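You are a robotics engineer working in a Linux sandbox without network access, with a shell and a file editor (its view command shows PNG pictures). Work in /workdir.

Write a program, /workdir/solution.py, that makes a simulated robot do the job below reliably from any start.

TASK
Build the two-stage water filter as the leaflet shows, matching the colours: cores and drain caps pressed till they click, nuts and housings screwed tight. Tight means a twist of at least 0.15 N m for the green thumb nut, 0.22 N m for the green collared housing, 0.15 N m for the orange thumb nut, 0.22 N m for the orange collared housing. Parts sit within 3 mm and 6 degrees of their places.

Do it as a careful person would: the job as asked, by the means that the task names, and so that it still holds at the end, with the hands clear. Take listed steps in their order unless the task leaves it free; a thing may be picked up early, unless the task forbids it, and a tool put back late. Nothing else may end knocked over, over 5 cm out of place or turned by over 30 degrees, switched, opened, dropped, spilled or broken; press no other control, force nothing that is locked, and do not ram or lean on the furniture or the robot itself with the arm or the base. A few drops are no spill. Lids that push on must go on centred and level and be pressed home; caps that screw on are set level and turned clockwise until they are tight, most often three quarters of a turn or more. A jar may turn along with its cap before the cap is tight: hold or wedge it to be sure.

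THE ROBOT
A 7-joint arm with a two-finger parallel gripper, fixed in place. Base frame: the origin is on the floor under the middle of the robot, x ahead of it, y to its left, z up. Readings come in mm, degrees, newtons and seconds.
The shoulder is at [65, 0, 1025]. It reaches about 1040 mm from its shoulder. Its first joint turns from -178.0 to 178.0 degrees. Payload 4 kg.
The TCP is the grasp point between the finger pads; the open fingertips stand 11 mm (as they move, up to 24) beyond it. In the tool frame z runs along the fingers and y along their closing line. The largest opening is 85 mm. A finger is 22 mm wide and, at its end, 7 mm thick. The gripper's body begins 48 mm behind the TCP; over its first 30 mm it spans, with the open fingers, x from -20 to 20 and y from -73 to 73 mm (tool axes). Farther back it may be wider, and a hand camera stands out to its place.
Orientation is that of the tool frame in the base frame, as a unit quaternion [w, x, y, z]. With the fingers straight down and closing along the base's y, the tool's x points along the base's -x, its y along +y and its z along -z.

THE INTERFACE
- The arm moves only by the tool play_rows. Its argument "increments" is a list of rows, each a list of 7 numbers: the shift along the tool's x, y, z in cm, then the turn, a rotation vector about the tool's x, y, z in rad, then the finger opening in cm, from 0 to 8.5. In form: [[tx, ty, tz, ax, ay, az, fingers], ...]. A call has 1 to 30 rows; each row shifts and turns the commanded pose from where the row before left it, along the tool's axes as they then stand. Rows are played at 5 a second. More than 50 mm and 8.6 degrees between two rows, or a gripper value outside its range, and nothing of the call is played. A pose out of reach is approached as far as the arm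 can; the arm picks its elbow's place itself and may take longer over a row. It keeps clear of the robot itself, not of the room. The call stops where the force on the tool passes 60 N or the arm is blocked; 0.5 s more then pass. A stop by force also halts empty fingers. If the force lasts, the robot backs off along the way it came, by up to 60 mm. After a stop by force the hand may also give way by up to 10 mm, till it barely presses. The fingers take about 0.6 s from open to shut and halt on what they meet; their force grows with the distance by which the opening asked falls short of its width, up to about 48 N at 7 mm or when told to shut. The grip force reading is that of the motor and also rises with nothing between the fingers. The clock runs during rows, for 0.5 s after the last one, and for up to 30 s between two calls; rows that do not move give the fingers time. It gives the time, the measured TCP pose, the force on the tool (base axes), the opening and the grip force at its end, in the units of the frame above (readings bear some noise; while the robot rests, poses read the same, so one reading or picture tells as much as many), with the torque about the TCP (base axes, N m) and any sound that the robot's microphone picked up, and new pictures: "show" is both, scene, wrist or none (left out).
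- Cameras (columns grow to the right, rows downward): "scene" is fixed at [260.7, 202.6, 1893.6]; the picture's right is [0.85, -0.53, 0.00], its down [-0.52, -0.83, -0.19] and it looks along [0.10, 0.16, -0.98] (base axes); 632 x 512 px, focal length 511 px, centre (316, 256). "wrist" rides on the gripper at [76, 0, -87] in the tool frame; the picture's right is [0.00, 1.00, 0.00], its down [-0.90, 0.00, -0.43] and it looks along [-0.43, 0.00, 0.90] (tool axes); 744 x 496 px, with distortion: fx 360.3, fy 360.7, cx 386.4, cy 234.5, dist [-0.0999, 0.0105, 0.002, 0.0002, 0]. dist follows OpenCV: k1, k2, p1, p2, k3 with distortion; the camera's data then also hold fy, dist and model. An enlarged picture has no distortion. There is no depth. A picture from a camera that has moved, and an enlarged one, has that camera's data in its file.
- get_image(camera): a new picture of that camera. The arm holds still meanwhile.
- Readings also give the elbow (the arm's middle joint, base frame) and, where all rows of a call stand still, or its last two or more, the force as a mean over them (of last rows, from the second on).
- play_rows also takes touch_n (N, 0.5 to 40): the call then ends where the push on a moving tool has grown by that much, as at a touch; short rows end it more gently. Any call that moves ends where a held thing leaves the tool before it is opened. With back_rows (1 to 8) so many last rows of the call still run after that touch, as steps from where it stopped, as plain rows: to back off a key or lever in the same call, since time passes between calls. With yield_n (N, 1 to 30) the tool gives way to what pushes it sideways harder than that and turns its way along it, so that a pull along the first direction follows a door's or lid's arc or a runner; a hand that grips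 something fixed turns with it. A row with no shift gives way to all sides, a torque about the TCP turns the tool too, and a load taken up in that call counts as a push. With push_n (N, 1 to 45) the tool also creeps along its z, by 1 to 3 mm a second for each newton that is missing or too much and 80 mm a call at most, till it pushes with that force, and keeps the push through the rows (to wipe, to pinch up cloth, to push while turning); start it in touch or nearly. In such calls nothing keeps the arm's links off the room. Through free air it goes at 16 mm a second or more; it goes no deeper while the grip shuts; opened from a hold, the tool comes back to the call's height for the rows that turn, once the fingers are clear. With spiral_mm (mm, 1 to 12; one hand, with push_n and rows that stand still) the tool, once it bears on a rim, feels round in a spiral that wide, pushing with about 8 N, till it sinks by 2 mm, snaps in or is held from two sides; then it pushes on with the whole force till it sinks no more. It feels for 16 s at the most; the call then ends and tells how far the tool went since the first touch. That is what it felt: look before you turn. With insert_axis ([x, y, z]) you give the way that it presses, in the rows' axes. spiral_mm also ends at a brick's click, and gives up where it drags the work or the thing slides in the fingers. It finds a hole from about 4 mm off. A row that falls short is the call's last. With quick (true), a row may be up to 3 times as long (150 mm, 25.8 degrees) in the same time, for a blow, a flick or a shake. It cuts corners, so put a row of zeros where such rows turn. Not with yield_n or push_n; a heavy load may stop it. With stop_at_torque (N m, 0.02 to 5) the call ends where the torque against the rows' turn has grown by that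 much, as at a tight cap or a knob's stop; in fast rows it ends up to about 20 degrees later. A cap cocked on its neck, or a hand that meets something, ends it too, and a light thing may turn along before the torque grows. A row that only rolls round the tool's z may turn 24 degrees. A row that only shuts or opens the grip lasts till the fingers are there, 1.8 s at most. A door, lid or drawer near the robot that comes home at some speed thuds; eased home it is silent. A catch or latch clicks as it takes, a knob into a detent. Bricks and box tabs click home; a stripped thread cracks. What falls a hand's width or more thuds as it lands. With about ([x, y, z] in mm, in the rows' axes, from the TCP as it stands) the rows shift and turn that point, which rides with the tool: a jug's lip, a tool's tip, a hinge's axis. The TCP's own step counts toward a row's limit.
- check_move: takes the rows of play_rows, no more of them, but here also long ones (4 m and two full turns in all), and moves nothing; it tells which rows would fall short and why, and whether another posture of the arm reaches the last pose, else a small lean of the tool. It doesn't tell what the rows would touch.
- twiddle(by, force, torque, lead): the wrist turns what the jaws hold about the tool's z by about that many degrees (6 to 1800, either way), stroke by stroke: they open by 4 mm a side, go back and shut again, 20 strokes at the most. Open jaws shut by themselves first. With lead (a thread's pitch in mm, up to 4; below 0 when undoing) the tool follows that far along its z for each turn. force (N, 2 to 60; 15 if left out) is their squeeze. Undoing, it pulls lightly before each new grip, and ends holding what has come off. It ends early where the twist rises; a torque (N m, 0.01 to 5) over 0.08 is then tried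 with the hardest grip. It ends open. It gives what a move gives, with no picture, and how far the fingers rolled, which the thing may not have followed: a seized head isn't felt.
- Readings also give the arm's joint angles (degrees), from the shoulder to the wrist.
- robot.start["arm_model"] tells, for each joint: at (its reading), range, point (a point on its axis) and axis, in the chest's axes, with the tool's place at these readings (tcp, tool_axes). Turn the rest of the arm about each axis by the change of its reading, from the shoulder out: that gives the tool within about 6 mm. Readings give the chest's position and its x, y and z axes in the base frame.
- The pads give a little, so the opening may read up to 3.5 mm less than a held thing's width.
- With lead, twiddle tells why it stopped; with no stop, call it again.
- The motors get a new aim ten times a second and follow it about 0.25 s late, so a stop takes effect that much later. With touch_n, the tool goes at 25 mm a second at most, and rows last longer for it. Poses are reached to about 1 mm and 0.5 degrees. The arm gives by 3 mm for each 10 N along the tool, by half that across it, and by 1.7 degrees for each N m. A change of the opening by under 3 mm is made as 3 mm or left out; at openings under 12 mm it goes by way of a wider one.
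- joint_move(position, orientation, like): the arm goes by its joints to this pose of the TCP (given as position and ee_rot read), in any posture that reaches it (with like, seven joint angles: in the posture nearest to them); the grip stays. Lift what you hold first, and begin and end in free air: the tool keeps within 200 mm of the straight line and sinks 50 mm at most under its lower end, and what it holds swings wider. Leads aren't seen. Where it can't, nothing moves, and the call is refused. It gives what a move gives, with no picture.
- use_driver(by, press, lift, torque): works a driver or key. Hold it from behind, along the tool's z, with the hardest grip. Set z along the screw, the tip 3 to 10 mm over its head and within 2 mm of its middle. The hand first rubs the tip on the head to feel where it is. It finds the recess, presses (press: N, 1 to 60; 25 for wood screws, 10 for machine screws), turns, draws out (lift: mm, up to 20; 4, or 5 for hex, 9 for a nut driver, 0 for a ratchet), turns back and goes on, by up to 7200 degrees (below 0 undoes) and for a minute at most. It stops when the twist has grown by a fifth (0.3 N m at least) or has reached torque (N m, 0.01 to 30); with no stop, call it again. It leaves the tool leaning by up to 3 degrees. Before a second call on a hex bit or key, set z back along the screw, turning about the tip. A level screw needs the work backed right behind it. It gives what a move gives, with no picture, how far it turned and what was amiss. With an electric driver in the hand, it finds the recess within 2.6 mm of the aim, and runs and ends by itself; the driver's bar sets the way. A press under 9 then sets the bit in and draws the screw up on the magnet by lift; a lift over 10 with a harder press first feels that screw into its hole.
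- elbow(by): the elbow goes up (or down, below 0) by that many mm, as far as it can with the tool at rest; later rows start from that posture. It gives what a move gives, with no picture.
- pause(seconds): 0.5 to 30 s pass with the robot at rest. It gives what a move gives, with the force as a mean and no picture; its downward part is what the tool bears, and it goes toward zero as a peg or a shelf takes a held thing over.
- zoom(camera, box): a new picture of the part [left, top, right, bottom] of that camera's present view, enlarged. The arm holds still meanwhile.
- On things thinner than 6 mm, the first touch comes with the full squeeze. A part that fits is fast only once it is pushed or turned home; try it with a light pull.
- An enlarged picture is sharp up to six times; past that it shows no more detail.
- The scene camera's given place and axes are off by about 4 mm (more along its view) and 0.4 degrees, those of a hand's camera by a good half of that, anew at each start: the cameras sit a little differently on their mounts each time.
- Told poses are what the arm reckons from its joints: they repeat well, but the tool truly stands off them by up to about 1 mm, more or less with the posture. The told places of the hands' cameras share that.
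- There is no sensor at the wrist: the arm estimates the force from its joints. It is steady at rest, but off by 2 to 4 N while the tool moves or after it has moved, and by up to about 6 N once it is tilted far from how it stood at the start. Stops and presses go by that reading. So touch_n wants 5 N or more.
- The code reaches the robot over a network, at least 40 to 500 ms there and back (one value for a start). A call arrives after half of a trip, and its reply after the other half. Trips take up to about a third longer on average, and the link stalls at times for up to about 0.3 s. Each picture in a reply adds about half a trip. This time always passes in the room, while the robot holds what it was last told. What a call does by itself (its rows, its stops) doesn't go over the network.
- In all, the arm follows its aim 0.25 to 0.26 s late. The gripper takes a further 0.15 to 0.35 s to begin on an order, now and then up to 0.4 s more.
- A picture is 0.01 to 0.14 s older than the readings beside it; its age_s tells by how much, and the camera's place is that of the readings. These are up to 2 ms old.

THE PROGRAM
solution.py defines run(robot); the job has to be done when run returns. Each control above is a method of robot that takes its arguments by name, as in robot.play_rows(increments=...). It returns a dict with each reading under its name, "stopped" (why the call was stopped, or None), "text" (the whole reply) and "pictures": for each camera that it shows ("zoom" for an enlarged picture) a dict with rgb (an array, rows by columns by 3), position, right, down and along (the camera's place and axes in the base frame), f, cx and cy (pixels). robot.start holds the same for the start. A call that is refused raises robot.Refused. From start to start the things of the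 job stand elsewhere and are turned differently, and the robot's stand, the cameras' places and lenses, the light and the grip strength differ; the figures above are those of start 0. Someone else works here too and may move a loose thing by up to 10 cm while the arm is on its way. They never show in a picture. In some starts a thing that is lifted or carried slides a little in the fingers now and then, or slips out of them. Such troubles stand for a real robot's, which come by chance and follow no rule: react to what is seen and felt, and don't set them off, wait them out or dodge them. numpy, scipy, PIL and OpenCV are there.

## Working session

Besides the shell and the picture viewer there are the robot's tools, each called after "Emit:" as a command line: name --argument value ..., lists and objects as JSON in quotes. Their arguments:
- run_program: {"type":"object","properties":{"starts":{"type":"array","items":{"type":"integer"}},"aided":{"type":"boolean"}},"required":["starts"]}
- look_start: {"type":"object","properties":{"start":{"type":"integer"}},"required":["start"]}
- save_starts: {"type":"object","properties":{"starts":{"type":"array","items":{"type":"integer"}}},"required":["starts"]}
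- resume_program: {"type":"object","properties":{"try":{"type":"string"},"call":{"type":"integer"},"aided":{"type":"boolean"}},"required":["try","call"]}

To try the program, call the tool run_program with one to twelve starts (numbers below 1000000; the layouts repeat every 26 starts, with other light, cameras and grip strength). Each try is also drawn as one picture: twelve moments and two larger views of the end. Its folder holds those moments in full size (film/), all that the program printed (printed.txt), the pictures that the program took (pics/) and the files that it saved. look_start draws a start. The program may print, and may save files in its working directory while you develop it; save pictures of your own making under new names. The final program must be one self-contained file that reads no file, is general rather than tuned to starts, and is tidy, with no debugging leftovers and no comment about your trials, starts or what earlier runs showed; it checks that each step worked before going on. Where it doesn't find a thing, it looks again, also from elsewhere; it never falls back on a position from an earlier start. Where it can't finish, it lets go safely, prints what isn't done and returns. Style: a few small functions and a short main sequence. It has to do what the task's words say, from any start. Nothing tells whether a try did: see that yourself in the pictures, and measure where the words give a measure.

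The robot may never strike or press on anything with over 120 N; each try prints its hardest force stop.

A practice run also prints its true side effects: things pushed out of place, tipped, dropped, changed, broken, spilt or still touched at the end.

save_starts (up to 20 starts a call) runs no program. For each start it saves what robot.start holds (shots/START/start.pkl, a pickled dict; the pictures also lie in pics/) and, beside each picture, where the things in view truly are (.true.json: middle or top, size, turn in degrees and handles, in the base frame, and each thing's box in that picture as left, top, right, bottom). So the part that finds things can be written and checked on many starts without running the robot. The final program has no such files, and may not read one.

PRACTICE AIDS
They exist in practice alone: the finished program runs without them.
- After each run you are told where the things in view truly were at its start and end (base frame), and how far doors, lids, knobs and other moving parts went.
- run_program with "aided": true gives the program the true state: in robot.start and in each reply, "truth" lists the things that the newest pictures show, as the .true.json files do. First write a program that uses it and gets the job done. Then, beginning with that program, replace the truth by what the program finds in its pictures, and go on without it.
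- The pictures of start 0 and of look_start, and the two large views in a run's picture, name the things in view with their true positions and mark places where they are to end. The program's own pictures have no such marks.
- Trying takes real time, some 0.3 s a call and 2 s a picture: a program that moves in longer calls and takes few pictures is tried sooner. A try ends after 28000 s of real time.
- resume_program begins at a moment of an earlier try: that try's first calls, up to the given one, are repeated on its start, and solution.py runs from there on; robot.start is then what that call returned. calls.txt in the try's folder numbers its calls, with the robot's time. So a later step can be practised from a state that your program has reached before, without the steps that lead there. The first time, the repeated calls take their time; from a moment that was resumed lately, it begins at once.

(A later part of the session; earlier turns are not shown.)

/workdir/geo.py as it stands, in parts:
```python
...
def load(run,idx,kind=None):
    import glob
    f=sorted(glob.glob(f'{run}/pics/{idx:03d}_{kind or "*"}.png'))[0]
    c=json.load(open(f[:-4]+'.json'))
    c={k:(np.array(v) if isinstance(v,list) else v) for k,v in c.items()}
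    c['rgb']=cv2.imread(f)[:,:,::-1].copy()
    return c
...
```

View /tmp/a.png

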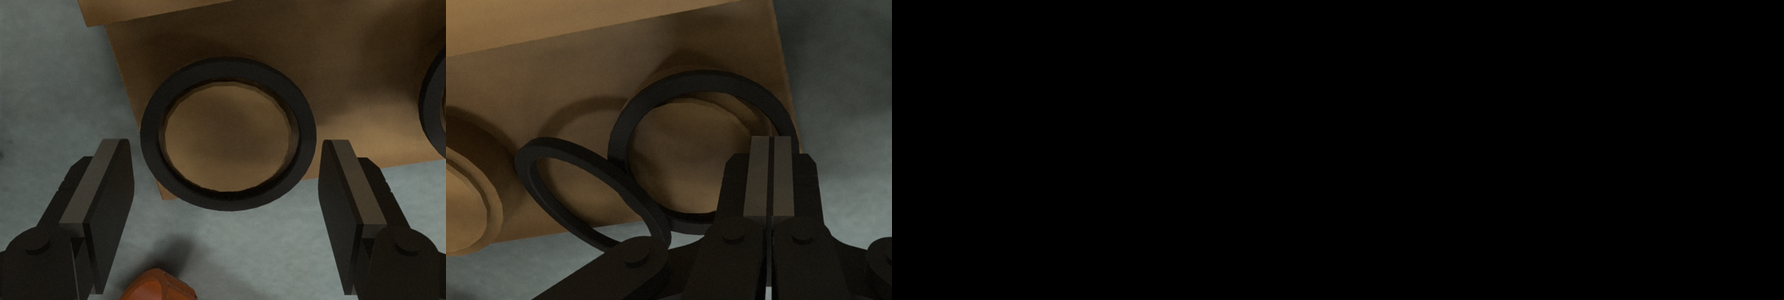

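```bash
cd /workdir && ls && for f in src/*.py; do echo "#### $f"; cat $f; done
```

```text
dev.py
exp.py
expbase.py
geo.py
lib0.py
pics
runs
shots
solution.py
src
start0
tools.py
#### src/a_base.py
"""Builds the two-stage water filter shown on the leaflet.

Lengths are in mm and angles in degrees. A pose is a 4x4 matrix. Every part is a solid of
revolution: its pose has its origin in the middle of its lower end and its z along its axis.
"""
from dataclasses import dataclass, field

import cv2
import numpy as np
from scipy import ndimage, optimize
from scipy.spatial import ConvexHull
from scipy.spatial.transform import Rotation

X, Y, Z = np.eye(3)


class Trouble(Exception):
    """A step did not work out."""


# ---------------------------------------------------------------- geometry

def unit(v):
    return v / np.maximum(np.linalg.norm(v, axis=-1, keepdims=True), 1e-9)


def wrap(angle):
    return (angle + 180) % 360 - 180


def heading(v):
    return np.degrees(np.arctan2(v[1], v[0]))


def angle_between(a, b):
    return np.degrees(np.arccos(np.clip(unit(a) @ unit(b), -1, 1)))


def turn(axis, degrees):
    return Rotation.from_rotvec(unit(axis) * np.radians(degrees)).as_matrix()


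def pose_of(position, axes=np.eye(3)):
    pose = np.eye(4)
    pose[:3, :3], pose[:3, 3] = axes, position
    return pose


def carried(pose, points):
    return points @ pose[:3, :3].T + pose[:3, 3]


def shifted(pose, by):
    return pose_of(pose[:3, 3] + by, pose[:3, :3])


def swung(pose, rotation, pivot):
    return pose_of(pivot + rotation @ (pose[:3, 3] - pivot), rotation @ pose[:3, :3])


def tool_axes(yaw, lean=0.0):
    """Fingers down with the camera's side towards yaw; lean swings the fingertips to that side."""
    return turn(Z, yaw) @ np.diag([1.0, -1.0, -1.0]) @ turn(Y, lean)


def yaw_and_lean(pose):
    yaw = heading(pose[:3, 1]) + 90
    return yaw, np.degrees(np.arctan2(pose[:3, 2] @ turn(Z, yaw)[:, 0], -pose[2, 2]))


def circle(count):
    angles = np.arange(count) * 2 * np.pi / count
    return np.stack([np.cos(angles), np.sin(angles), 0 * angles], axis=1)


def finger_reach(opening):
    """How far the fingertips stand beyond the TCP."""
    return np.interp(opening, [0, 11, 22, 37, 48, 58, 72, 85], [24.4, 24.4, 24.2, 22.9, 21.4, 19.4, 15.7, 10.8])


#### src/b_parts.py
# ---------------------------------------------------------------- the parts

@dataclass(frozen=True)
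class Kind:
    """A sort of part. Solids are cylinders (from, to, radius) along its axis; bores are rims (height, radius)."""
    form: str
    colour: str
    solids: tuple
    bores: tuple = ()
    glass: tuple = ()

    @property
    def name(self):
        return f"{self.colour} {self.form}"

    @property
    def length(self):
        return max(solid[1] for solid in self.solids)

    @property
    def radius(self):
        return max(solid[2] for solid in self.solids)


def ring(form, colour, height, radius, bore):
    return Kind(form, colour, ((0, height, radius),), ((height, bore),) if bore else ())


STAGES = ("green", "orange")
DISC = {colour: ring("disc", colour, height, 18.2, 7.0)
        for colour, height in (("white", 10), ("black", 10), ("blue", 11), ("yellow", 8))}
SEAL = ring("seal", "black", 4, 29.1, 23.6)
CAP = ring("cap", "red", 14, 10.6, 0)
NUT = {colour: ring("nut", colour, 11, 14.6, 4.7) for colour in STAGES}
BOSS = {colour: ring("boss", colour, 16, 22.5, 6.4) for colour in STAGES}
CORE = {colour: Kind("core", colour, ((0.5, 12, 5.5), (12, 15, 18.2), (15, 62, 5.5), (63, 77.5, 3.9)))
        for colour in STAGES}
HOUSING = {colour: Kind("housing", colour, ((0, 18, 28.5), (90, 98, 5.5)), ((0, 23.5),), ((18, 90, 26),))
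           for colour in STAGES}


#### src/c_vision.py
# ---------------------------------------------------------------- pictures

HUES = {"red": (-12, 13), "orange": (15, 31), "yellow": (37, 56), "green": (95, 160), "blue": (200, 232)}
SATURATIONS = {"red": 0.36, "orange": 0.45, "yellow": 0.5, "green": 0.3, "blue": 0.42}


class View:
    """A picture with its camera; mount corrects the camera's told pose."""

    def __init__(self, picture, mount=np.eye(4)):
        self.rgb = picture["rgb"]
        self.told = pose_of(picture["position"], np.column_stack([picture[k] for k in ("right", "down", "along")]))
        self.pose = self.told @ mount
        self.eye = self.pose[:3, 3]
        self.focal = np.array([picture["f"], picture.get("fy", picture["f"])])
        self.centre = np.array([picture["cx"], picture["cy"]]) - 0.5
        self.distortion = picture.get("dist", np.zeros(5))
        self.size = np.array(self.rgb.shape[1::-1])

    def project(self, points):
        local = (points - self.eye) @ self.pose[:3, :3]
        x, y = (local[..., k] / np.maximum(local[..., 2], 1e-3) for k in (0, 1))
        k1, k2, p1, p2, _ = self.distortion
        r2 = np.minimum(x * x + y * y, 4.0)
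        radial = 1 + k1 * r2 + k2 * r2 * r2
        bent = np.stack([x * radial + 2 * p1 * x * y + p2 * (r2 + 2 * x * x),
                         y * radial + 2 * p2 * x * y + p1 * (r2 + 2 * y * y)], axis=-1)
        return bent * self.focal + self.centre

    def on_level(self, pixels, z):
        """The points at height z that these pixels show."""
        flat = ((np.reshape(pixels, (-1, 1, 2)) - self.centre) / self.focal).astype(float)
        flat = cv2.undistortPoints(flat, np.eye(3), np.asarray(self.distortion, float))[:, 0]
        rays = np.column_stack([flat, np.ones(len(flat))]) @ self.pose[:3, :3].T
        return self.eye + rays * (z - self.eye[2]) / np.minimum(rays[:, 2:], -1e-3)

    def pixels_per_mm(self, points):
        return self.focal[0] / np.maximum((points - self.eye) @ self.pose[:3, 2], 1.0)

    def frames(self, points, margin=2):
        pixels = self.project(points)
        return np.all((pixels > margin) & (pixels < self.size - 1 - margin), axis=-1)

    def mask(self, colour):
        """How surely each pixel has this colour, from 0 to 1."""
        hue, saturation, value = cv2.split(cv2.cvtColor(
            cv2.GaussianBlur(self.rgb.astype(np.float32), (0, 0), 0.7), cv2.COLOR_RGB2HSV))
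        low, high = HUES[colour]
        in_hue = (high - low) / 2 - np.abs(wrap(hue - (low + high) / 2))
        return (np.clip(in_hue / 4 + 0.5, 0, 1) * np.clip((saturation - SATURATIONS[colour]) / 0.12 + 0.5, 0, 1)
                * np.clip((value - 15) / 15, 0, 1))


def sample(image, pixels):
    grid = pixels.reshape(-1, pixels.shape[-2], 2).astype(np.float32)
    values = cv2.remap(image, grid, None, cv2.INTER_LINEAR, borderMode=cv2.BORDER_REPLICATE)
    return values.reshape(pixels.shape[:-1] + image.shape[2:])


def hidden_by_hand(points, eye, tool, opening):
    """Which points lie behind a finger or the palm."""
    rays = points[:, None] + (eye - points)[:, None] * np.linspace(0, 0.95, 96)[:, None]
    x, y, z = np.moveaxis(carried(np.linalg.inv(tool), rays), -1, 0)
    back, out = finger_reach(opening) - z, np.abs(y) - opening / 2
    finger = (np.abs(x) < 12.5) & (back > -1.5) & (out > -1.2) & (out < 9 + 0.25 * back)
    slit = np.interp(z, [-70, finger_reach(opening) - 42], [5, opening / 2 - 1]) * (z > -46)
    links = (np.abs(x) < 21) & (back > 36) & (np.abs(y) >= slit) & (np.abs(y) < 76)
    return (finger | links).any(axis=1)


def hidden_by_itself(kind, points, eye):
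    """Which points, in the part's own frame, lie behind the part."""
    rays = points[:, None] + unit(eye - points)[:, None] * np.geomspace(0.7, 100, 40)[:, None]
    height, radius = rays[..., 2], np.hypot(rays[..., 0], rays[..., 1])
    hidden = np.zeros(len(points), bool)
    for low, high, outer in kind.solids:
        inner = kind.bores[0][1] if kind.bores and outer > kind.bores[0][1] + 1 else -1
        hidden |= ((height > low + 0.15) & (height < high - 0.15) & (radius < outer - 0.15)
                   & (radius > inner + 0.15)).any(axis=1)
    return hidden


def visible_edges(kind, pose, eye):
    """Points on the rims and outlines of a part that the eye sees, with their directions."""
    eye = carried(np.linalg.inv(pose), eye)
    points, tangents = [], []
    rims = [(height, r) for low, high, r in kind.solids for height in (low, high)] + list(kind.bores)
    for height, r in rims:
        spokes = circle(int(np.clip(5 * r, 24, 110)))
        points.append(spokes * r + height * Z)
        tangents.append(np.cross(Z, spokes))
    for low, high, r in kind.solids:
        heights = np.arange(low + 1, high - 0.5, 1.0)[:, None]
        beside = np.degrees(np.arccos(min(1.0, r / max(np.hypot(*eye[:2]), 1e-6))))
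        for side in (-1, 1) if beside > 30 else ():
            points.append(turn(Z, heading(eye) + side * beside)[:, 0] * r + heights * Z)
            tangents.append(np.tile(Z, (len(heights), 1)))
    points, tangents = np.concatenate(points), np.concatenate(tangents)
    seen = ~hidden_by_itself(kind, points, eye)
    return carried(pose, points[seen]), tangents[seen] @ pose[:3, :3].T


def edge_strengths(view, features, points, normals, offsets):
    """How clear an edge the picture has at these offsets (mm) across each point's edge, from 0 to 1."""
    scale = view.pixels_per_mm(points)[:, None, None]
    pixels = view.project(points)[:, None] + normals[:, None] * offsets[:, None] * scale
    half = normals[:, None] * np.maximum(0.22 * scale, 1.1)
    contrast = np.sum((sample(features, pixels + half) - sample(features, pixels - half)) ** 2, axis=-1)
    return contrast / (contrast + 0.2 ** 2) + 0.03 * np.sqrt(contrast)


def best_blend(strengths, offsets, slopes, start, spread):
    """The blend of movements that lays the most points on edges, by a narrowing random search."""
    random = np.random.default_rng(0)
    rows, step = np.arange(len(slopes)), offsets[1] - offsets[0]
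    mean, covariance = np.zeros(len(start)), np.eye(len(start)) * spread ** 2
    for count in (4000, 1000, 600, 400, 400, 300, 300):
        tries = random.multivariate_normal(mean, covariance, count)
        tries[0] = mean
        index = np.clip(np.rint((tries @ slopes.T - offsets[0]) / step), 0, len(offsets) - 1).astype(int)
        scores = strengths[rows, index].mean(axis=1) - 0.004 * np.sum((tries + start) ** 2, axis=1)
        best = tries[np.argsort(-scores)[:25]]
        mean = best[0]
        covariance = 1.3 * (best - mean).T @ (best - mean) / len(best) + 1e-9 * np.eye(len(start))
    return mean


def fit(view, kind, pose, shifts, turns=(), hand=None):
    """Moves a part's model onto its edges in the picture.

    shifts (mm) and turns (axis times degrees) are the ways in which it may move, each as long as
    it is likely to be. Gives the pose and the share of the model's edges that the picture shows.
    """
    pixel = 1 / view.pixels_per_mm(pose[:3, 3])
    layers = np.log(cv2.GaussianBlur(view.rgb.astype(np.float32), (0, 0), max(0.6, 0.08 / pixel)) + 8)
    features = np.dstack([layers, 0.5 * view.mask(kind.colour)]) if kind.colour in HUES else layers
    moves = np.array([[*s, 0, 0, 0] for s in shifts] + [[0, 0, 0, *np.radians(t)] for t in turns])
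    blend, share = np.zeros(len(moves)), 0.0
    for spread, slack in ((1.0, 0.7), (0.4, 0.4), (0.2, 0.25), (0.1, 0.15)):
        pivot = carried(pose, Z * kind.length / 2)
        points, tangents = visible_edges(kind, pose, view.eye)
        seen = view.frames(points)
        if hand:
            seen &= ~hidden_by_hand(points, view.eye, *hand)
        if seen.sum() < 30:
            return pose, 0.0
        points, tangents = points[seen], tangents[seen]
        pixels = view.project(points)
        normals = unit(view.project(points + 0.1 * tangents) - pixels) @ [[0, 1], [-1, 0]]
        steps = moves[:, None, :3] + np.cross(moves[:, None, 3:], points - pivot)
        slopes = 100 * np.sum((view.project(points + 0.01 * steps) - pixels) * normals, axis=-1).T
        slopes /= view.pixels_per_mm(points)[:, None]
        span = 1.5 + 2.5 * spread * np.linalg.norm(slopes, axis=1).max()
        offsets = np.arange(-span, span, max(0.04, slack / 4))
        sharp = edge_strengths(view, features, points, normals, offsets)
        strengths = ndimage.gaussian_filter1d(sharp, slack / (offsets[1] - offsets[0]), axis=1)
        change = best_blend(strengths / np.percentile(strengths.max(axis=1), 80), offsets, slopes, blend, spread)
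        blend += change
        move = change @ moves
        pose = shifted(swung(pose, Rotation.from_rotvec(move[3:]).as_matrix(), pivot), move[:3])
        near = np.abs(offsets - (slopes @ change)[:, None]) < 0.35
        share = np.mean((sharp * near).max(axis=1) > 0.3)
    return pose, share


#### src/d_arm.py
# ---------------------------------------------------------------- the arm

class Arm:
    """Moves the tool to poses in the base frame and keeps the newest readings."""

    def __init__(self, robot):
        self.robot = robot
        self.mount = np.eye(4)
        self.wide = robot.start["pictures"]["wrist"]
        self.note(robot.start)
        self.aim = self.pose
        self.opening = self.gap
        self.camera_in_tool = np.linalg.inv(self.pose) @ View(self.wide).told

    def note(self, reply):
        w, x, y, z = reply["ee_rot"]
        self.pose = pose_of(reply["position"], Rotation.from_quat([x, y, z, w]).as_matrix())
        self.gap = reply["finger_gap"]
        self.force = np.array(reply["wrist_force"])
        self.joints = np.array(reply["joint angles"])
        self.reply = reply
        return reply

    def row(self, step=np.eye(4)):
        return [*map(float, step[:3, 3] / 10), *map(float, Rotation.from_matrix(step[:3, :3]).as_rotvec()),
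                float(np.clip(self.opening, 0, 85) / 10)]

    def move(self, *poses, opening=None, step=45.0, rest=0, **options):
        """Goes through the poses in straight lines. Gives why it stopped early, or None."""
        if opening is not None:
            self.opening = opening
        aims, last = [], self.aim
        for pose in poses:
            shift = pose[:3, 3] - last[:3, 3]
            spin = Rotation.from_matrix(pose[:3, :3] @ last[:3, :3].T).as_rotvec()
            count = max(1, int(np.ceil(max(np.linalg.norm(shift) / step, np.degrees(np.linalg.norm(spin)) / 8))))
            aims += [pose_of(last[:3, 3] + shift * k / count,
                             Rotation.from_rotvec(spin * k / count).as_matrix() @ last[:3, :3])
                     for k in range(1, count + 1)]
            last = pose
        aims += [last] * rest
        for first in range(0, len(aims), 30):
            batch = aims[first:first + 30]
            rows = [self.row(np.linalg.inv(a) @ b) for a, b in zip([self.aim] + batch, batch)]
            self.note(self.robot.play_rows(increments=rows, show="none", **options))
            self.aim = batch[-1]
            if self.reply["stopped"]:
                self.aim = self.pose
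                break
        return self.reply["stopped"]

    def settle(self, pose, within=0.6):
        """Goes to a pose in free air and corrects what the arm misses it by."""
        for _ in range(4):
            stopped = self.move(pose, rest=1, step=15.0)
            if stopped or np.linalg.norm(self.pose[:3, 3] - pose[:3, 3]) < within:
                return stopped
            self.aim = pose_of((self.aim[:3, 3] + 2 * self.pose[:3, 3]) / 3, self.pose[:3, :3])
        return None

    def grip(self, opening):
        self.move(self.aim, opening=opening, rest=2)

    def look(self):
        return View(self.robot.get_image(camera="wrist")["pictures"]["wrist"], self.mount)

    def look_at(self, points):
        """An enlarged hand-camera picture that holds these points."""
        told = self.pose @ self.camera_in_tool
        lens = View({**self.wide, "position": told[:3, 3], "right": told[:3, 0], "down": told[:3, 1],
                     "along": told[:3, 2]}, self.mount)
        pixels = lens.project(points)
        half = lens.size / 2 * np.clip((np.ptp(pixels, axis=0) * 1.06 / lens.size).max(), 1 / 6, 0.9)
        middle = np.clip((pixels.min(axis=0) + pixels.max(axis=0)) / 2, half, lens.size - half)
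        box = [int(v) for v in (*(middle - half), *(middle + half))]
        return View(self.robot.zoom(camera="wrist", box=box)["pictures"]["zoom"], self.mount)

    @property
    def hand(self):
        return self.pose, self.gap


def hull_points(kind, pose, margin=0.0):
    return carried(pose, np.concatenate([circle(12) * (r + margin) + Z * height for low, high, r in kind.solids
                                         for height in (low - margin, high + margin)]))
```

```bash
cd /workdir && for f in dev.py expbase.py exp.py tools.py geo.py; do echo "#### $f"; cat $f; done; ls runs
```

```text
#### dev.py
# ---- development hooks
import time as _time
_n=[0]
_fit=fit
def draw(view,kind,pose,hand=None,img=None,col=(255,0,255)):
    img=view.rgb[:,:,::-1].copy() if img is None else img
    P,_=visible_edges(kind,pose,view.eye)
    if hand: P=P[~hidden_by_hand(P,view.eye,*hand)]
    for u,v in view.project(P):
        if abs(u)<5000 and abs(v)<5000: cv2.circle(img,(int(round(u)),int(round(v))),1,col,-1)
    return img
def say(a,tag):
    r=a.reply
    print(tag,'t',r['t'],'p',a.pose[:3,3],'d',np.round(a.pose[:3,3]-a.aim[:3,3],1),'F',r['wrist_force'],'M',r['moment'],'gap',r['finger_gap'],r['gripper_force'],'q',np.round(a.joints).astype(int),(r['stopped'] or '').replace('the force on the tool changed by as much as was asked; the commanded pose now lies on the row\x27s line, as far along as the tool got','TOUCH')[:300],[ (k,v) for k,v in r.items() if k not in ('t','position','ee_rot','wrist_force','moment','finger_gap','gripper_force','joint angles','elbow','chest position','chest axes','stopped','text','pictures','truth','mean force','arm_model') and 'joints allow' not in k and 'stopped in' not in k])
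def fitd(view,kind,pose,shifts,turns=(),hand=None):
    t=_time.process_time()
    p,s=_fit(view,kind,pose,shifts,turns,hand)
    _n[0]+=1
    img=draw(view,kind,p,hand)
    cv2.putText(img,f'{_n[0]} {kind.name} {s:.2f}',(5,22),0,.7,(0,255,255),2)
    cv2.imwrite(f'fit_{_n[0]:03d}.jpg',img)
    print('   fit',_n[0],kind.name,np.round(p[:3,3],2),np.round(p[:3,2],3),'moved',np.round(p[:3,3]-pose[:3,3],2),'share %.2f'%s,'%.2fs'%(_time.process_time()-t))
    return p,s
def truth(a,name):
    for t in a.robot.get_image(camera='scene').get('truth',[]):
        if name in t['name']: print('   TRUE',t['name'],t['centre'],t['yaw'],t['tilt'],t['foot_top_z'])
#### expbase.py
B={'green':np.array([448.18,451.37,800]),'orange':np.array([522.95,376.1,800])}
def start(robot):
    np.set_printoptions(suppress=True,linewidth=200)
    if 'wrist' not in robot.start['pictures']: robot.start['pictures'].update(robot.get_image(camera='wrist')['pictures'])
    a=Arm(robot)
    a.mount=pose_of([1.91,-.32,-1.4],Rotation.from_rotvec(np.radians([-.41,.124,-.018])).as_matrix())
    return a
def inhand(a,kind,held,tilt=3):
    R=a.pose[:3,:3]
    p,s=fitd(a.look_at(hull_points(kind,a.pose@held,6)),kind,a.pose@held,[2*R[:,0],.5*R[:,1],2*R[:,2]],[tilt*R[:,1],.7*R[:,0],.7*R[:,2]][:3 if kind.form in('core','housing') else 2],hand=a.hand)
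    h=np.linalg.inv(a.pose)@p; print('      in hand',np.round(h[:3,3],2),np.round(h[:3,2],3),'was',np.round(held[:3,3],2),np.round(held[:3,2],3))
    return h
def upright(a,held,base):
    p=a.pose@held; ax=np.cross(p[:3,2],Z)
    T=swung(a.pose,turn(ax,angle_between(p[:3,2],Z)) if np.linalg.norm(ax)>1e-6 else np.eye(3),p[:3,3])
    return shifted(T,base-p[:3,3])
def lying(pos,hd,tilt): return pose_of(pos,turn(Z,hd)@turn(Y,tilt))
#### exp.py
def run(robot):
    a=start(robot)
    a.move(pose_of([400,400,950],tool_axes(160)))
    a.move(pose_of([500,300,900],tool_axes(40)))
    R=tool_axes(40); pos=np.array([606,242.5,758.])
    for tz,g,step in ((-9,56.5,25),(-9,56,25),(-9,55,25),(-9,53,25),(-9,56,3),(-9,50,45)):
        print('==',tz,g,step)
        a.move(pose_of([*pos[:2],803],R),opening=68,rest=2)
        p,s=fit(a.look_at(hull_points(SEAL,pose_of(pos),6)),SEAL,pose_of(pos),[3*X,3*Y,.2*Z],hand=a.hand); pos=p[:3,3]
        if s<.8: print('lost',s); break
        T=pose_of(pos+Z*(19.4+tz),R); a.settle(T)
        a.grip(g); say(a,'grip')
        a.move(shifted(T,Z*25),step=step,rest=2); say(a,'lift')
        a.look_at(hull_points(SEAL,pose_of(pos+Z*12),12))
        print([t['centre'] for t in robot.get_image(camera='wrist')['truth'] if 'seal' in t['name']])
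        a.move(T,step=8); a.grip(68)
    pos=np.array([677.5,184.5,758])
    a.move(pose_of([*a.aim[:2,3],840],R))
    c=pos+R[:,1]*25
    a.move(pose_of([*c[:2],800],R),opening=18); a.settle(pose_of(c+Z*32,R))
    a.move(pose_of(c+Z*20,R),step=2,touch_n=6); say(a,'touch step')
    a.move(shifted(a.aim,Z*.3)); a.grip(0); say(a,'pinch')
    a.look_at(hull_points(SEAL,pose_of(pos),12))
    a.move(shifted(a.aim,Z*25),step=5,rest=2); say(a,'lift')
    a.look_at(hull_points(SEAL,pose_of(pos+Z*25),12))
    truth(a,'seal')
#### tools.py
import sys
from PIL import Image
def montage(files,out,cols=3,scale=1.0):
    ims=[Image.open(f).convert('RGB') for f in files]
    w=int(max(i.width for i in ims)*scale);h=int(max(i.height for i in ims)*scale)
    rows=(len(ims)+cols-1)//cols
    M=Image.new('RGB',(w*cols,h*rows))
    for k,i in enumerate(ims): M.paste(i.resize((int(i.width*scale),int(i.height*scale)),Image.LANCZOS),((k%cols)*w,(k//cols)*h))
    M.save(out)
if __name__=='__main__':
    montage(sys.argv[4:],sys.argv[1],int(sys.argv[2]),float(sys.argv[3]))
#### geo.py
import json, numpy as np, cv2
def load(run,idx,kind=None):
    import glob
    f=sorted(glob.glob(f'{run}/pics/{idx:03d}_{kind or "*"}.png'))[0]
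    c=json.load(open(f[:-4]+'.json'))
    c={k:(np.array(v) if isinstance(v,list) else v) for k,v in c.items()}
    c['rgb']=cv2.imread(f)[:,:,::-1].copy()
    return c
def ray(c,u,v):
    x=(u-c['cx'])/c['f'];y=(v-c['cy'])/c.get('fy',c['f'])
    if 'dist' in c:
        x,y=cv2.undistortPoints(np.array([[[x,y]]],float),np.eye(3),c['dist'])[0,0]
    return c['along']+x*c['right']+y*c['down']
def onz(c,u,v,z):
    d=ray(c,u,v);return c['position']+d*(z-c['position'][2])/d[2]
002_start0
003_start0
004_start0
005_start0
006_start0
007_start0
008_start0
009_start0
010_start0
```

View /workdir/start0/pics/000_scene.png

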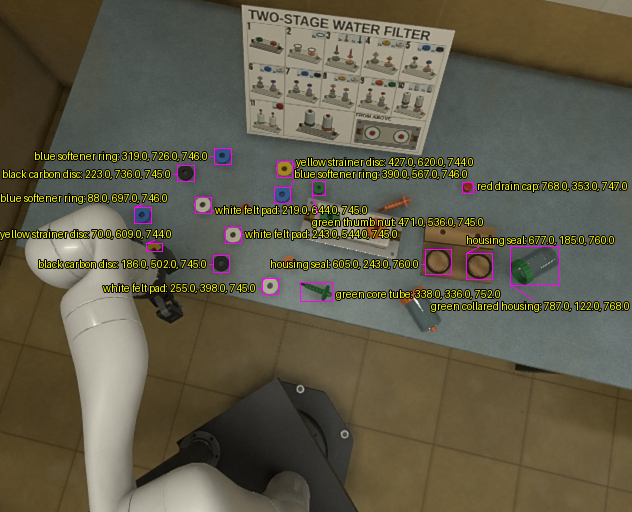

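```bash
cd /workdir && ls runs/010_start0 runs/010_start0/pics runs/009_start0/pics; cut -c1-220 runs/010_start0/printed.txt; cat runs/010_start0/calls.txt | head -40; ls shots/0 shots/0/pics
```

```text
runs/009_start0/pics:
000_scene.json
000_scene.png
000_wrist.json
000_wrist.png
013_zoom.json
013_zoom.png
016_zoom.json
016_zoom.png
020_zoom.json
020_zoom.png
024_scene.json
024_scene.png
032_zoom.json
032_zoom.png
036_zoom.json
036_zoom.png
039_zoom.json
039_zoom.png
044_scene.json
044_scene.png

runs/010_start0:
calls.txt
film
film.png
pics
printed.txt
solution.py

runs/010_start0/pics:
000_scene.json
000_scene.png
000_wrist.json
000_wrist.png
005_zoom.json
005_zoom.png
011_zoom.json
011_zoom.png
012_wrist.json
012_wrist.png
017_zoom.json
017_zoom.png
029_zoom.json
029_zoom.png
031_zoom.json
031_zoom.png
032_scene.json
032_scene.png
== -9 56.5 25
grip t 13.8 p [605.5 242.1 768.6] d [-0.3 -0.2  0.1] F [-0.3, -0.3, -1.1] M [-0.02, -0.11, 0.0] gap 57.2 0.0 q [ 40  58  33  72 -33  59  38]  []
lift t 15.0 p [605.1 242.2 793.2] d [-0.7 -0.1 -0.3] F [0.4, -0.2, -0.3] M [0.07, -0.05, 0.08] gap 57.2 0.0 q [ 40  56  33  72 -32  62  37]  []
[[605.0, 242.0, 760.0], [677.0, 185.0, 760.0]]
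== -9 56 25
lost 0.5608856088560885
touch step t 29.3 p [694.3 165.4 785.3] d [0. 0. 0.] F [-0.8, 0.9, 0.3] M [0.04, -0.1, 0.1] gap 18.1 0.3 q [ 27  64  34  54 -32  70  41] stopped in row 6: TOUCH []
pinch t 31.8 p [693.9 165.1 785.3] d [-0.4 -0.3 -0.3] F [-0.9, -0.3, 0.2] M [0.17, -0.27, -0.05] gap 0.0 37.9 q [ 27  64  34  54 -32  70  41]  []
lift t 34.0 p [693.8 165.8 810.7] d [-0.5  0.4  0.1] F [-0.8, -0.1, -1.1] M [0.03, -0.3, 0.01] gap 0.0 38.0 q [ 27  62  34  53 -31  72  41]  []
   TRUE housing seal [640.0, 198.0, 758.0] 116.0 154 [739.0, 778.0]
   TRUE housing seal [681.0, 181.0, 760.0] -41.0 8 [754.0, 766.0]
1 2.9 s play_rows
2 6.8 s play_rows
3 8.7 s play_rows
4 8.8 s zoom
5 11.1 s play_rows
6 12.2 s play_rows
7 13.8 s play_rows
8 15.0 s play_rows
9 15.2 s zoom
10 15.4 s get_image
11 16.9 s play_rows
12 18.3 s play_rows
13 19.5 s play_rows
14 19.6 s zoom
15 20.6 s play_rows
16 22.6 s play_rows
17 24.4 s play_rows
18 25.4 s play_rows
19 26.4 s play_rows
20 27.5 s play_rows
21 29.3 s play_rows
22 30.1 s play_rows
23 31.8 s play_rows
24 31.9 s zoom
25 34.0 s play_rows
26 34.1 s zoom
27 34.3 s get_image
shots/0:
pics
start.pkl

shots/0/pics:
000_scene.json
000_scene.png
000_scene.true.json
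000_wrist.json
000_wrist.png
000_wrist.true.json
```

```bash
cd /workdir && python3 tools.py /tmp/m.png 3 0.7 runs/010_start0/pics/005_zoom.png runs/010_start0/pics/011_zoom.png runs/010_start0/pics/017_zoom.png runs/010_start0/pics/029_zoom.png runs/010_start0/pics/031_zoom.png runs/010_start0/pics/012_wrist.png; python3 -c "
import json
for t in json.load(open('shots/0/pics/000_scene.true.json')) if isinstance(json.load(open('shots/0/pics/000_scene.true.json')),list) else json.load(open('shots/0/pics/000_scene.true.json')).items(): 
    if 'seal' in str(t): print(t)
"; cut -c1-200 runs/009_start0/printed.txt
```

```text
('things', [{'name': 'housing seal', 'centre': [605.0, 243.0, 760.0], 'size': [58.0, 57.0, 4.0], 'yaw': -39.0, 'tilt': 0, 'foot_top_z': [758.0, 762.0], 'box': [425, 249, 451, 274]}, {'name': 'white felt pad', 'centre': [243.0, 544.0, 745.0], 'size': [37.0, 35.0, 10.0], 'yaw': 120.0, 'tilt': 0, 'foot_top_z': [740.0, 750.0], 'box': [225, 227, 241, 243]}, {'name': 'black carbon disc', 'centre': [223.0, 736.0, 745.0], 'size': [37.0, 35.0, 10.0], 'yaw': -144.0, 'tilt': 0, 'foot_top_z': [740.0, 750.0], 'box': [177, 165, 194, 181]}, {'name': 'white felt pad', 'centre': [219.0, 644.0, 745.0], 'size': [37.0, 35.0, 10.0], 'yaw': 17.0, 'tilt': 0, 'foot_top_z': [740.0, 750.0], 'box': [195, 197, 211, 213]}, {'name': 'black carbon disc', 'centre': [186.0, 502.0, 745.0], 'size': [37.0, 35.0, 10.0], 'yaw': 137.0, 'tilt': 0, 'foot_top_z': [740.0, 750.0], 'box': [213, 255, 229, 272]}, {'name': 'white felt pad', 'centre': [255.0, 398.0, 745.0], 'size': [37.0, 35.0, 10.0], 'yaw': -39.0, 'tilt': 0, 'foot_top_z': [740.0, 750.0], 'box': [262, 278, 278, 294]}, {'name': 'housing seal', 'centre': [677.0, 185.0, 760.0], 'size': [58.0, 57.0, 4.0], 'yaw': -39.0, 'tilt': 0, 'foot_top_z':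 [758.0, 762.0], 'box': [466, 253, 492, 279]}, {'name': 'yellow strainer disc', 'centre': [70.0, 609.0, 744.0], 'size': [37.0, 35.0, 8.0], 'yaw': -139.0, 'tilt': 0, 'foot_top_z': [740.0, 748.0], 'box': [146, 243, 162, 251]}, {'name': 'blue softener ring', 'centre': [88.0, 697.0, 746.0], 'size': [37.0, 35.0, 11.0], 'yaw': 117.0, 'tilt': 0, 'foot_top_z': [740.0, 751.0], 'box': [134, 207, 151, 223]}, {'name': 'blue softener ring', 'centre': [319.0, 726.0, 746.0], 'size': [37.0, 35.0, 11.0], 'yaw': -118.0, 'tilt': 0, 'foot_top_z': [740.0, 751.0], 'box': [214, 148, 231, 164]}, {'name': 'blue softener ring', 'centre': [390.0, 567.0, 746.0], 'size': [37.0, 35.0, 11.0], 'yaw': -130.0, 'tilt': 0, 'foot_top_z': [740.0, 751.0], 'box': [274, 187, 290, 203]}, {'name': 'yellow strainer disc', 'centre': [427.0, 620.0, 744.0], 'size': [37.0, 35.0, 8.0], 'yaw': -119.0, 'tilt': 0, 'foot_top_z': [740.0, 748.0], 'box': [277, 161, 292, 177]}, {'name': 'green core tube', 'centre': [338.0, 336.0, 752.0], 'size': [37.0, 37.0, 78.0], 'yaw': 160.0, 'tilt': 103, 'foot_top_z': [723.0, 782.0], 'box': [300, 282, 332, 301]}, {'name': 'green thumb nut', 'centre': [471.0, 536.0, 745.0], 'size': [30.0, 29.0, 11.0], 'yaw': -48.0, 'tilt': 0, 'foot_top_z': [740.0, 751.0], 'box': [312, 181, 325, 195]}, {'name': 'green collared housing', 'centre': [787.0, 122.0, 768.0], 'size': [58.0, 58.0, 98.0], 'yaw': -3.0, 'tilt': 92, 'foot_top_z': [737.0, 798.0], 'box': [510, 246, 559, 285]}, {'name': 'red drain cap', 'centre': [768.0, 353.0, 747.0], 'size': [22.0, 22.0, 14.0], 'yaw': -109.0, 'tilt': 0, 'foot_top_z': [740.0, 754.0], 'box': [462, 182, 473, 193]}])
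grip t 14.8 p [605.9 242.5 773.7] d [-0.1  0.   0.3] F [-0.3, 0.9, -1.0] M [-0.15, -0.09, -0.02] gap 60.0 0.1 q [ 40  58  33  72 -32  59  37]  []
grip t 16.3 p [605.9 242.6 773.7] d [-0.1  0.1  0.3] F [-0.4, 0.9, -1.0] M [-0.16, -0.1, -0.02] gap 56.8 4.8 q [ 40  58  33  72 -32  59  37]  []
grip t 17.9 p [605.9 242.6 773.9] d [-0.1  0.1  0.5] F [-0.3, 0.9, -0.8] M [-0.15, -0.09, -0.02] gap 56.8 25.2 q [ 40  58  33  72 -32  59  37]  []
lift t 20.2 p [606.1 242.7 776.1] d [0.1 0.2 0.7] F [0.2, 0.4, -0.6] M [-0.02, -0.12, 0.04] gap 53.6 31.4 q [ 40  58  33  72 -32  60  36]  []
lift t 21.1 p [605.9 242.3 777. ] d [0. 0. 0.] F [-0.7, 0.0, -0.4] M [0.0, -0.37, 0.08] gap 52.8 6.4 q [ 40  58  34  72 -33  60  38] stopped in row 3: the held thing left the tool; the commanded pose 
lift t 22.5 p [605.7 241.8 779.3] d [0. 0. 0.] F [-0.5, 0.0, -1.5] M [0.08, -0.31, 0.08] gap 58.7 2.2 q [ 40  57  34  72 -33  60  38] stopped in row 3: the held thing left the tool; the commanded pose
lift t 23.6 p [606.  241.9 782.6] d [0. 0. 0.] F [-0.9, 0.1, 0.7] M [-0.07, -0.33, 0.01] gap 50.7 0.2 q [ 40  57  34  72 -33  60  38] stopped in row 3: the held thing left the tool; the commanded pose
lift t 25.0 p [605.7 241.6 784.7] d [-0.3 -0.3  0.1] F [-0.5, 0.6, -1.3] M [-0.06, -0.27, 0.09] gap 50.7 0.1 q [ 40  57  34  72 -33  60  37]  []
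lift t 26.2 p [606.1 241.8 787.2] d [ 0.1 -0.1  0.6] F [-0.4, 0.8, -0.8] M [-0.19, -0.23, 0.11] gap 50.7 0.0 q [ 40  57  34  72 -33  61  37]  []
lift t 27.5 p [605.8 241.7 788.7] d [-0.2 -0.2  0.1] F [-0.7, 0.5, -0.8] M [-0.09, -0.31, 0.08] gap 50.7 0.1 q [ 40  57  34  72 -33  61  37]  []
   TRUE housing seal [604.0, 242.0, 760.0] -37.0 0 [758.0, 762.0]
   TRUE housing seal [677.0, 185.0, 760.0] -39.0 0 [758.0, 762.0]
grip t 35.0 p [677.1 184.4 769.2] d [-0.4 -0.1 -0.2] F [-0.5, -0.4, -0.3] M [0.14, -0.2, -0.03] gap 60.8 0.0 q [ 30  63  33  58 -32  66  41]  []
grip t 36.6 p [677.1 184.4 769.3] d [-0.4 -0.1 -0.1] F [-0.6, -0.3, -0.1] M [0.14, -0.21, -0.03] gap 56.8 12.6 q [ 30  63  33  58 -32  66  41]  []
lift t 37.9 p [677.8 183.8 771.3] d [0. 0. 0.] F [0.1, 0.2, 0.6] M [0.1, -0.05, 0.03] gap 56.0 7.8 q [ 30  63  33  58 -32  66  41] stopped in row 3: the held thing left the tool; the commanded pose is
lift t 39.1 p [678.  183.7 773.4] d [ 0.2 -0.1  0.1] F [0.3, 0.1, 0.3] M [0.05, -0.1, -0.04] gap 56.4 10.3 q [ 30  63  33  58 -32  66  41]  []
lift t 40.5 p [677.8 183.5 775.4] d [ 0.  -0.3  0.1] F [0.3, -0.6, 0.2] M [0.2, -0.12, -0.06] gap 56.4 10.5 q [ 30  63  33  58 -32  67  41]  []
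lift t 41.8 p [677.7 183.7 777. ] d [-0.1 -0.1 -0.3] F [0.1, -0.3, 0.7] M [0.13, -0.21, 0.1] gap 56.4 10.7 q [ 30  63  33  58 -32  67  41]  []
lift t 43.2 p [677.7 183.7 779.2] d [-0.1 -0.1 -0.1] F [-0.3, -0.7, -0.1] M [0.15, -0.15, 0.09] gap 56.4 11.4 q [ 30  63  33  58 -32  67  40]  []
lift t 44.4 p [678.1 183.8 782. ] d [0. 0. 0.] F [-0.3, -0.5, 1.3] M [0.12, -0.28, 0.0] gap 53.2 0.2 q [ 30  62  33  58 -32  67  40] stopped in row 3: the held thing left the tool; the commanded pose 
lift t 45.6 p [677.7 183.6 784.3] d [-0.4 -0.2  0.3] F [-0.8, 0.1, -0.6] M [0.03, -0.29, 0.01] gap 53.2 0.0 q [ 30  62  33  58 -31  68  40]  []
   TRUE housing seal [604.0, 242.0, 760.0] -37.0 0 [758.0, 762.0]
   TRUE housing seal [678.0, 184.0, 760.0] -38.0 0 [758.0, 762.0]
```

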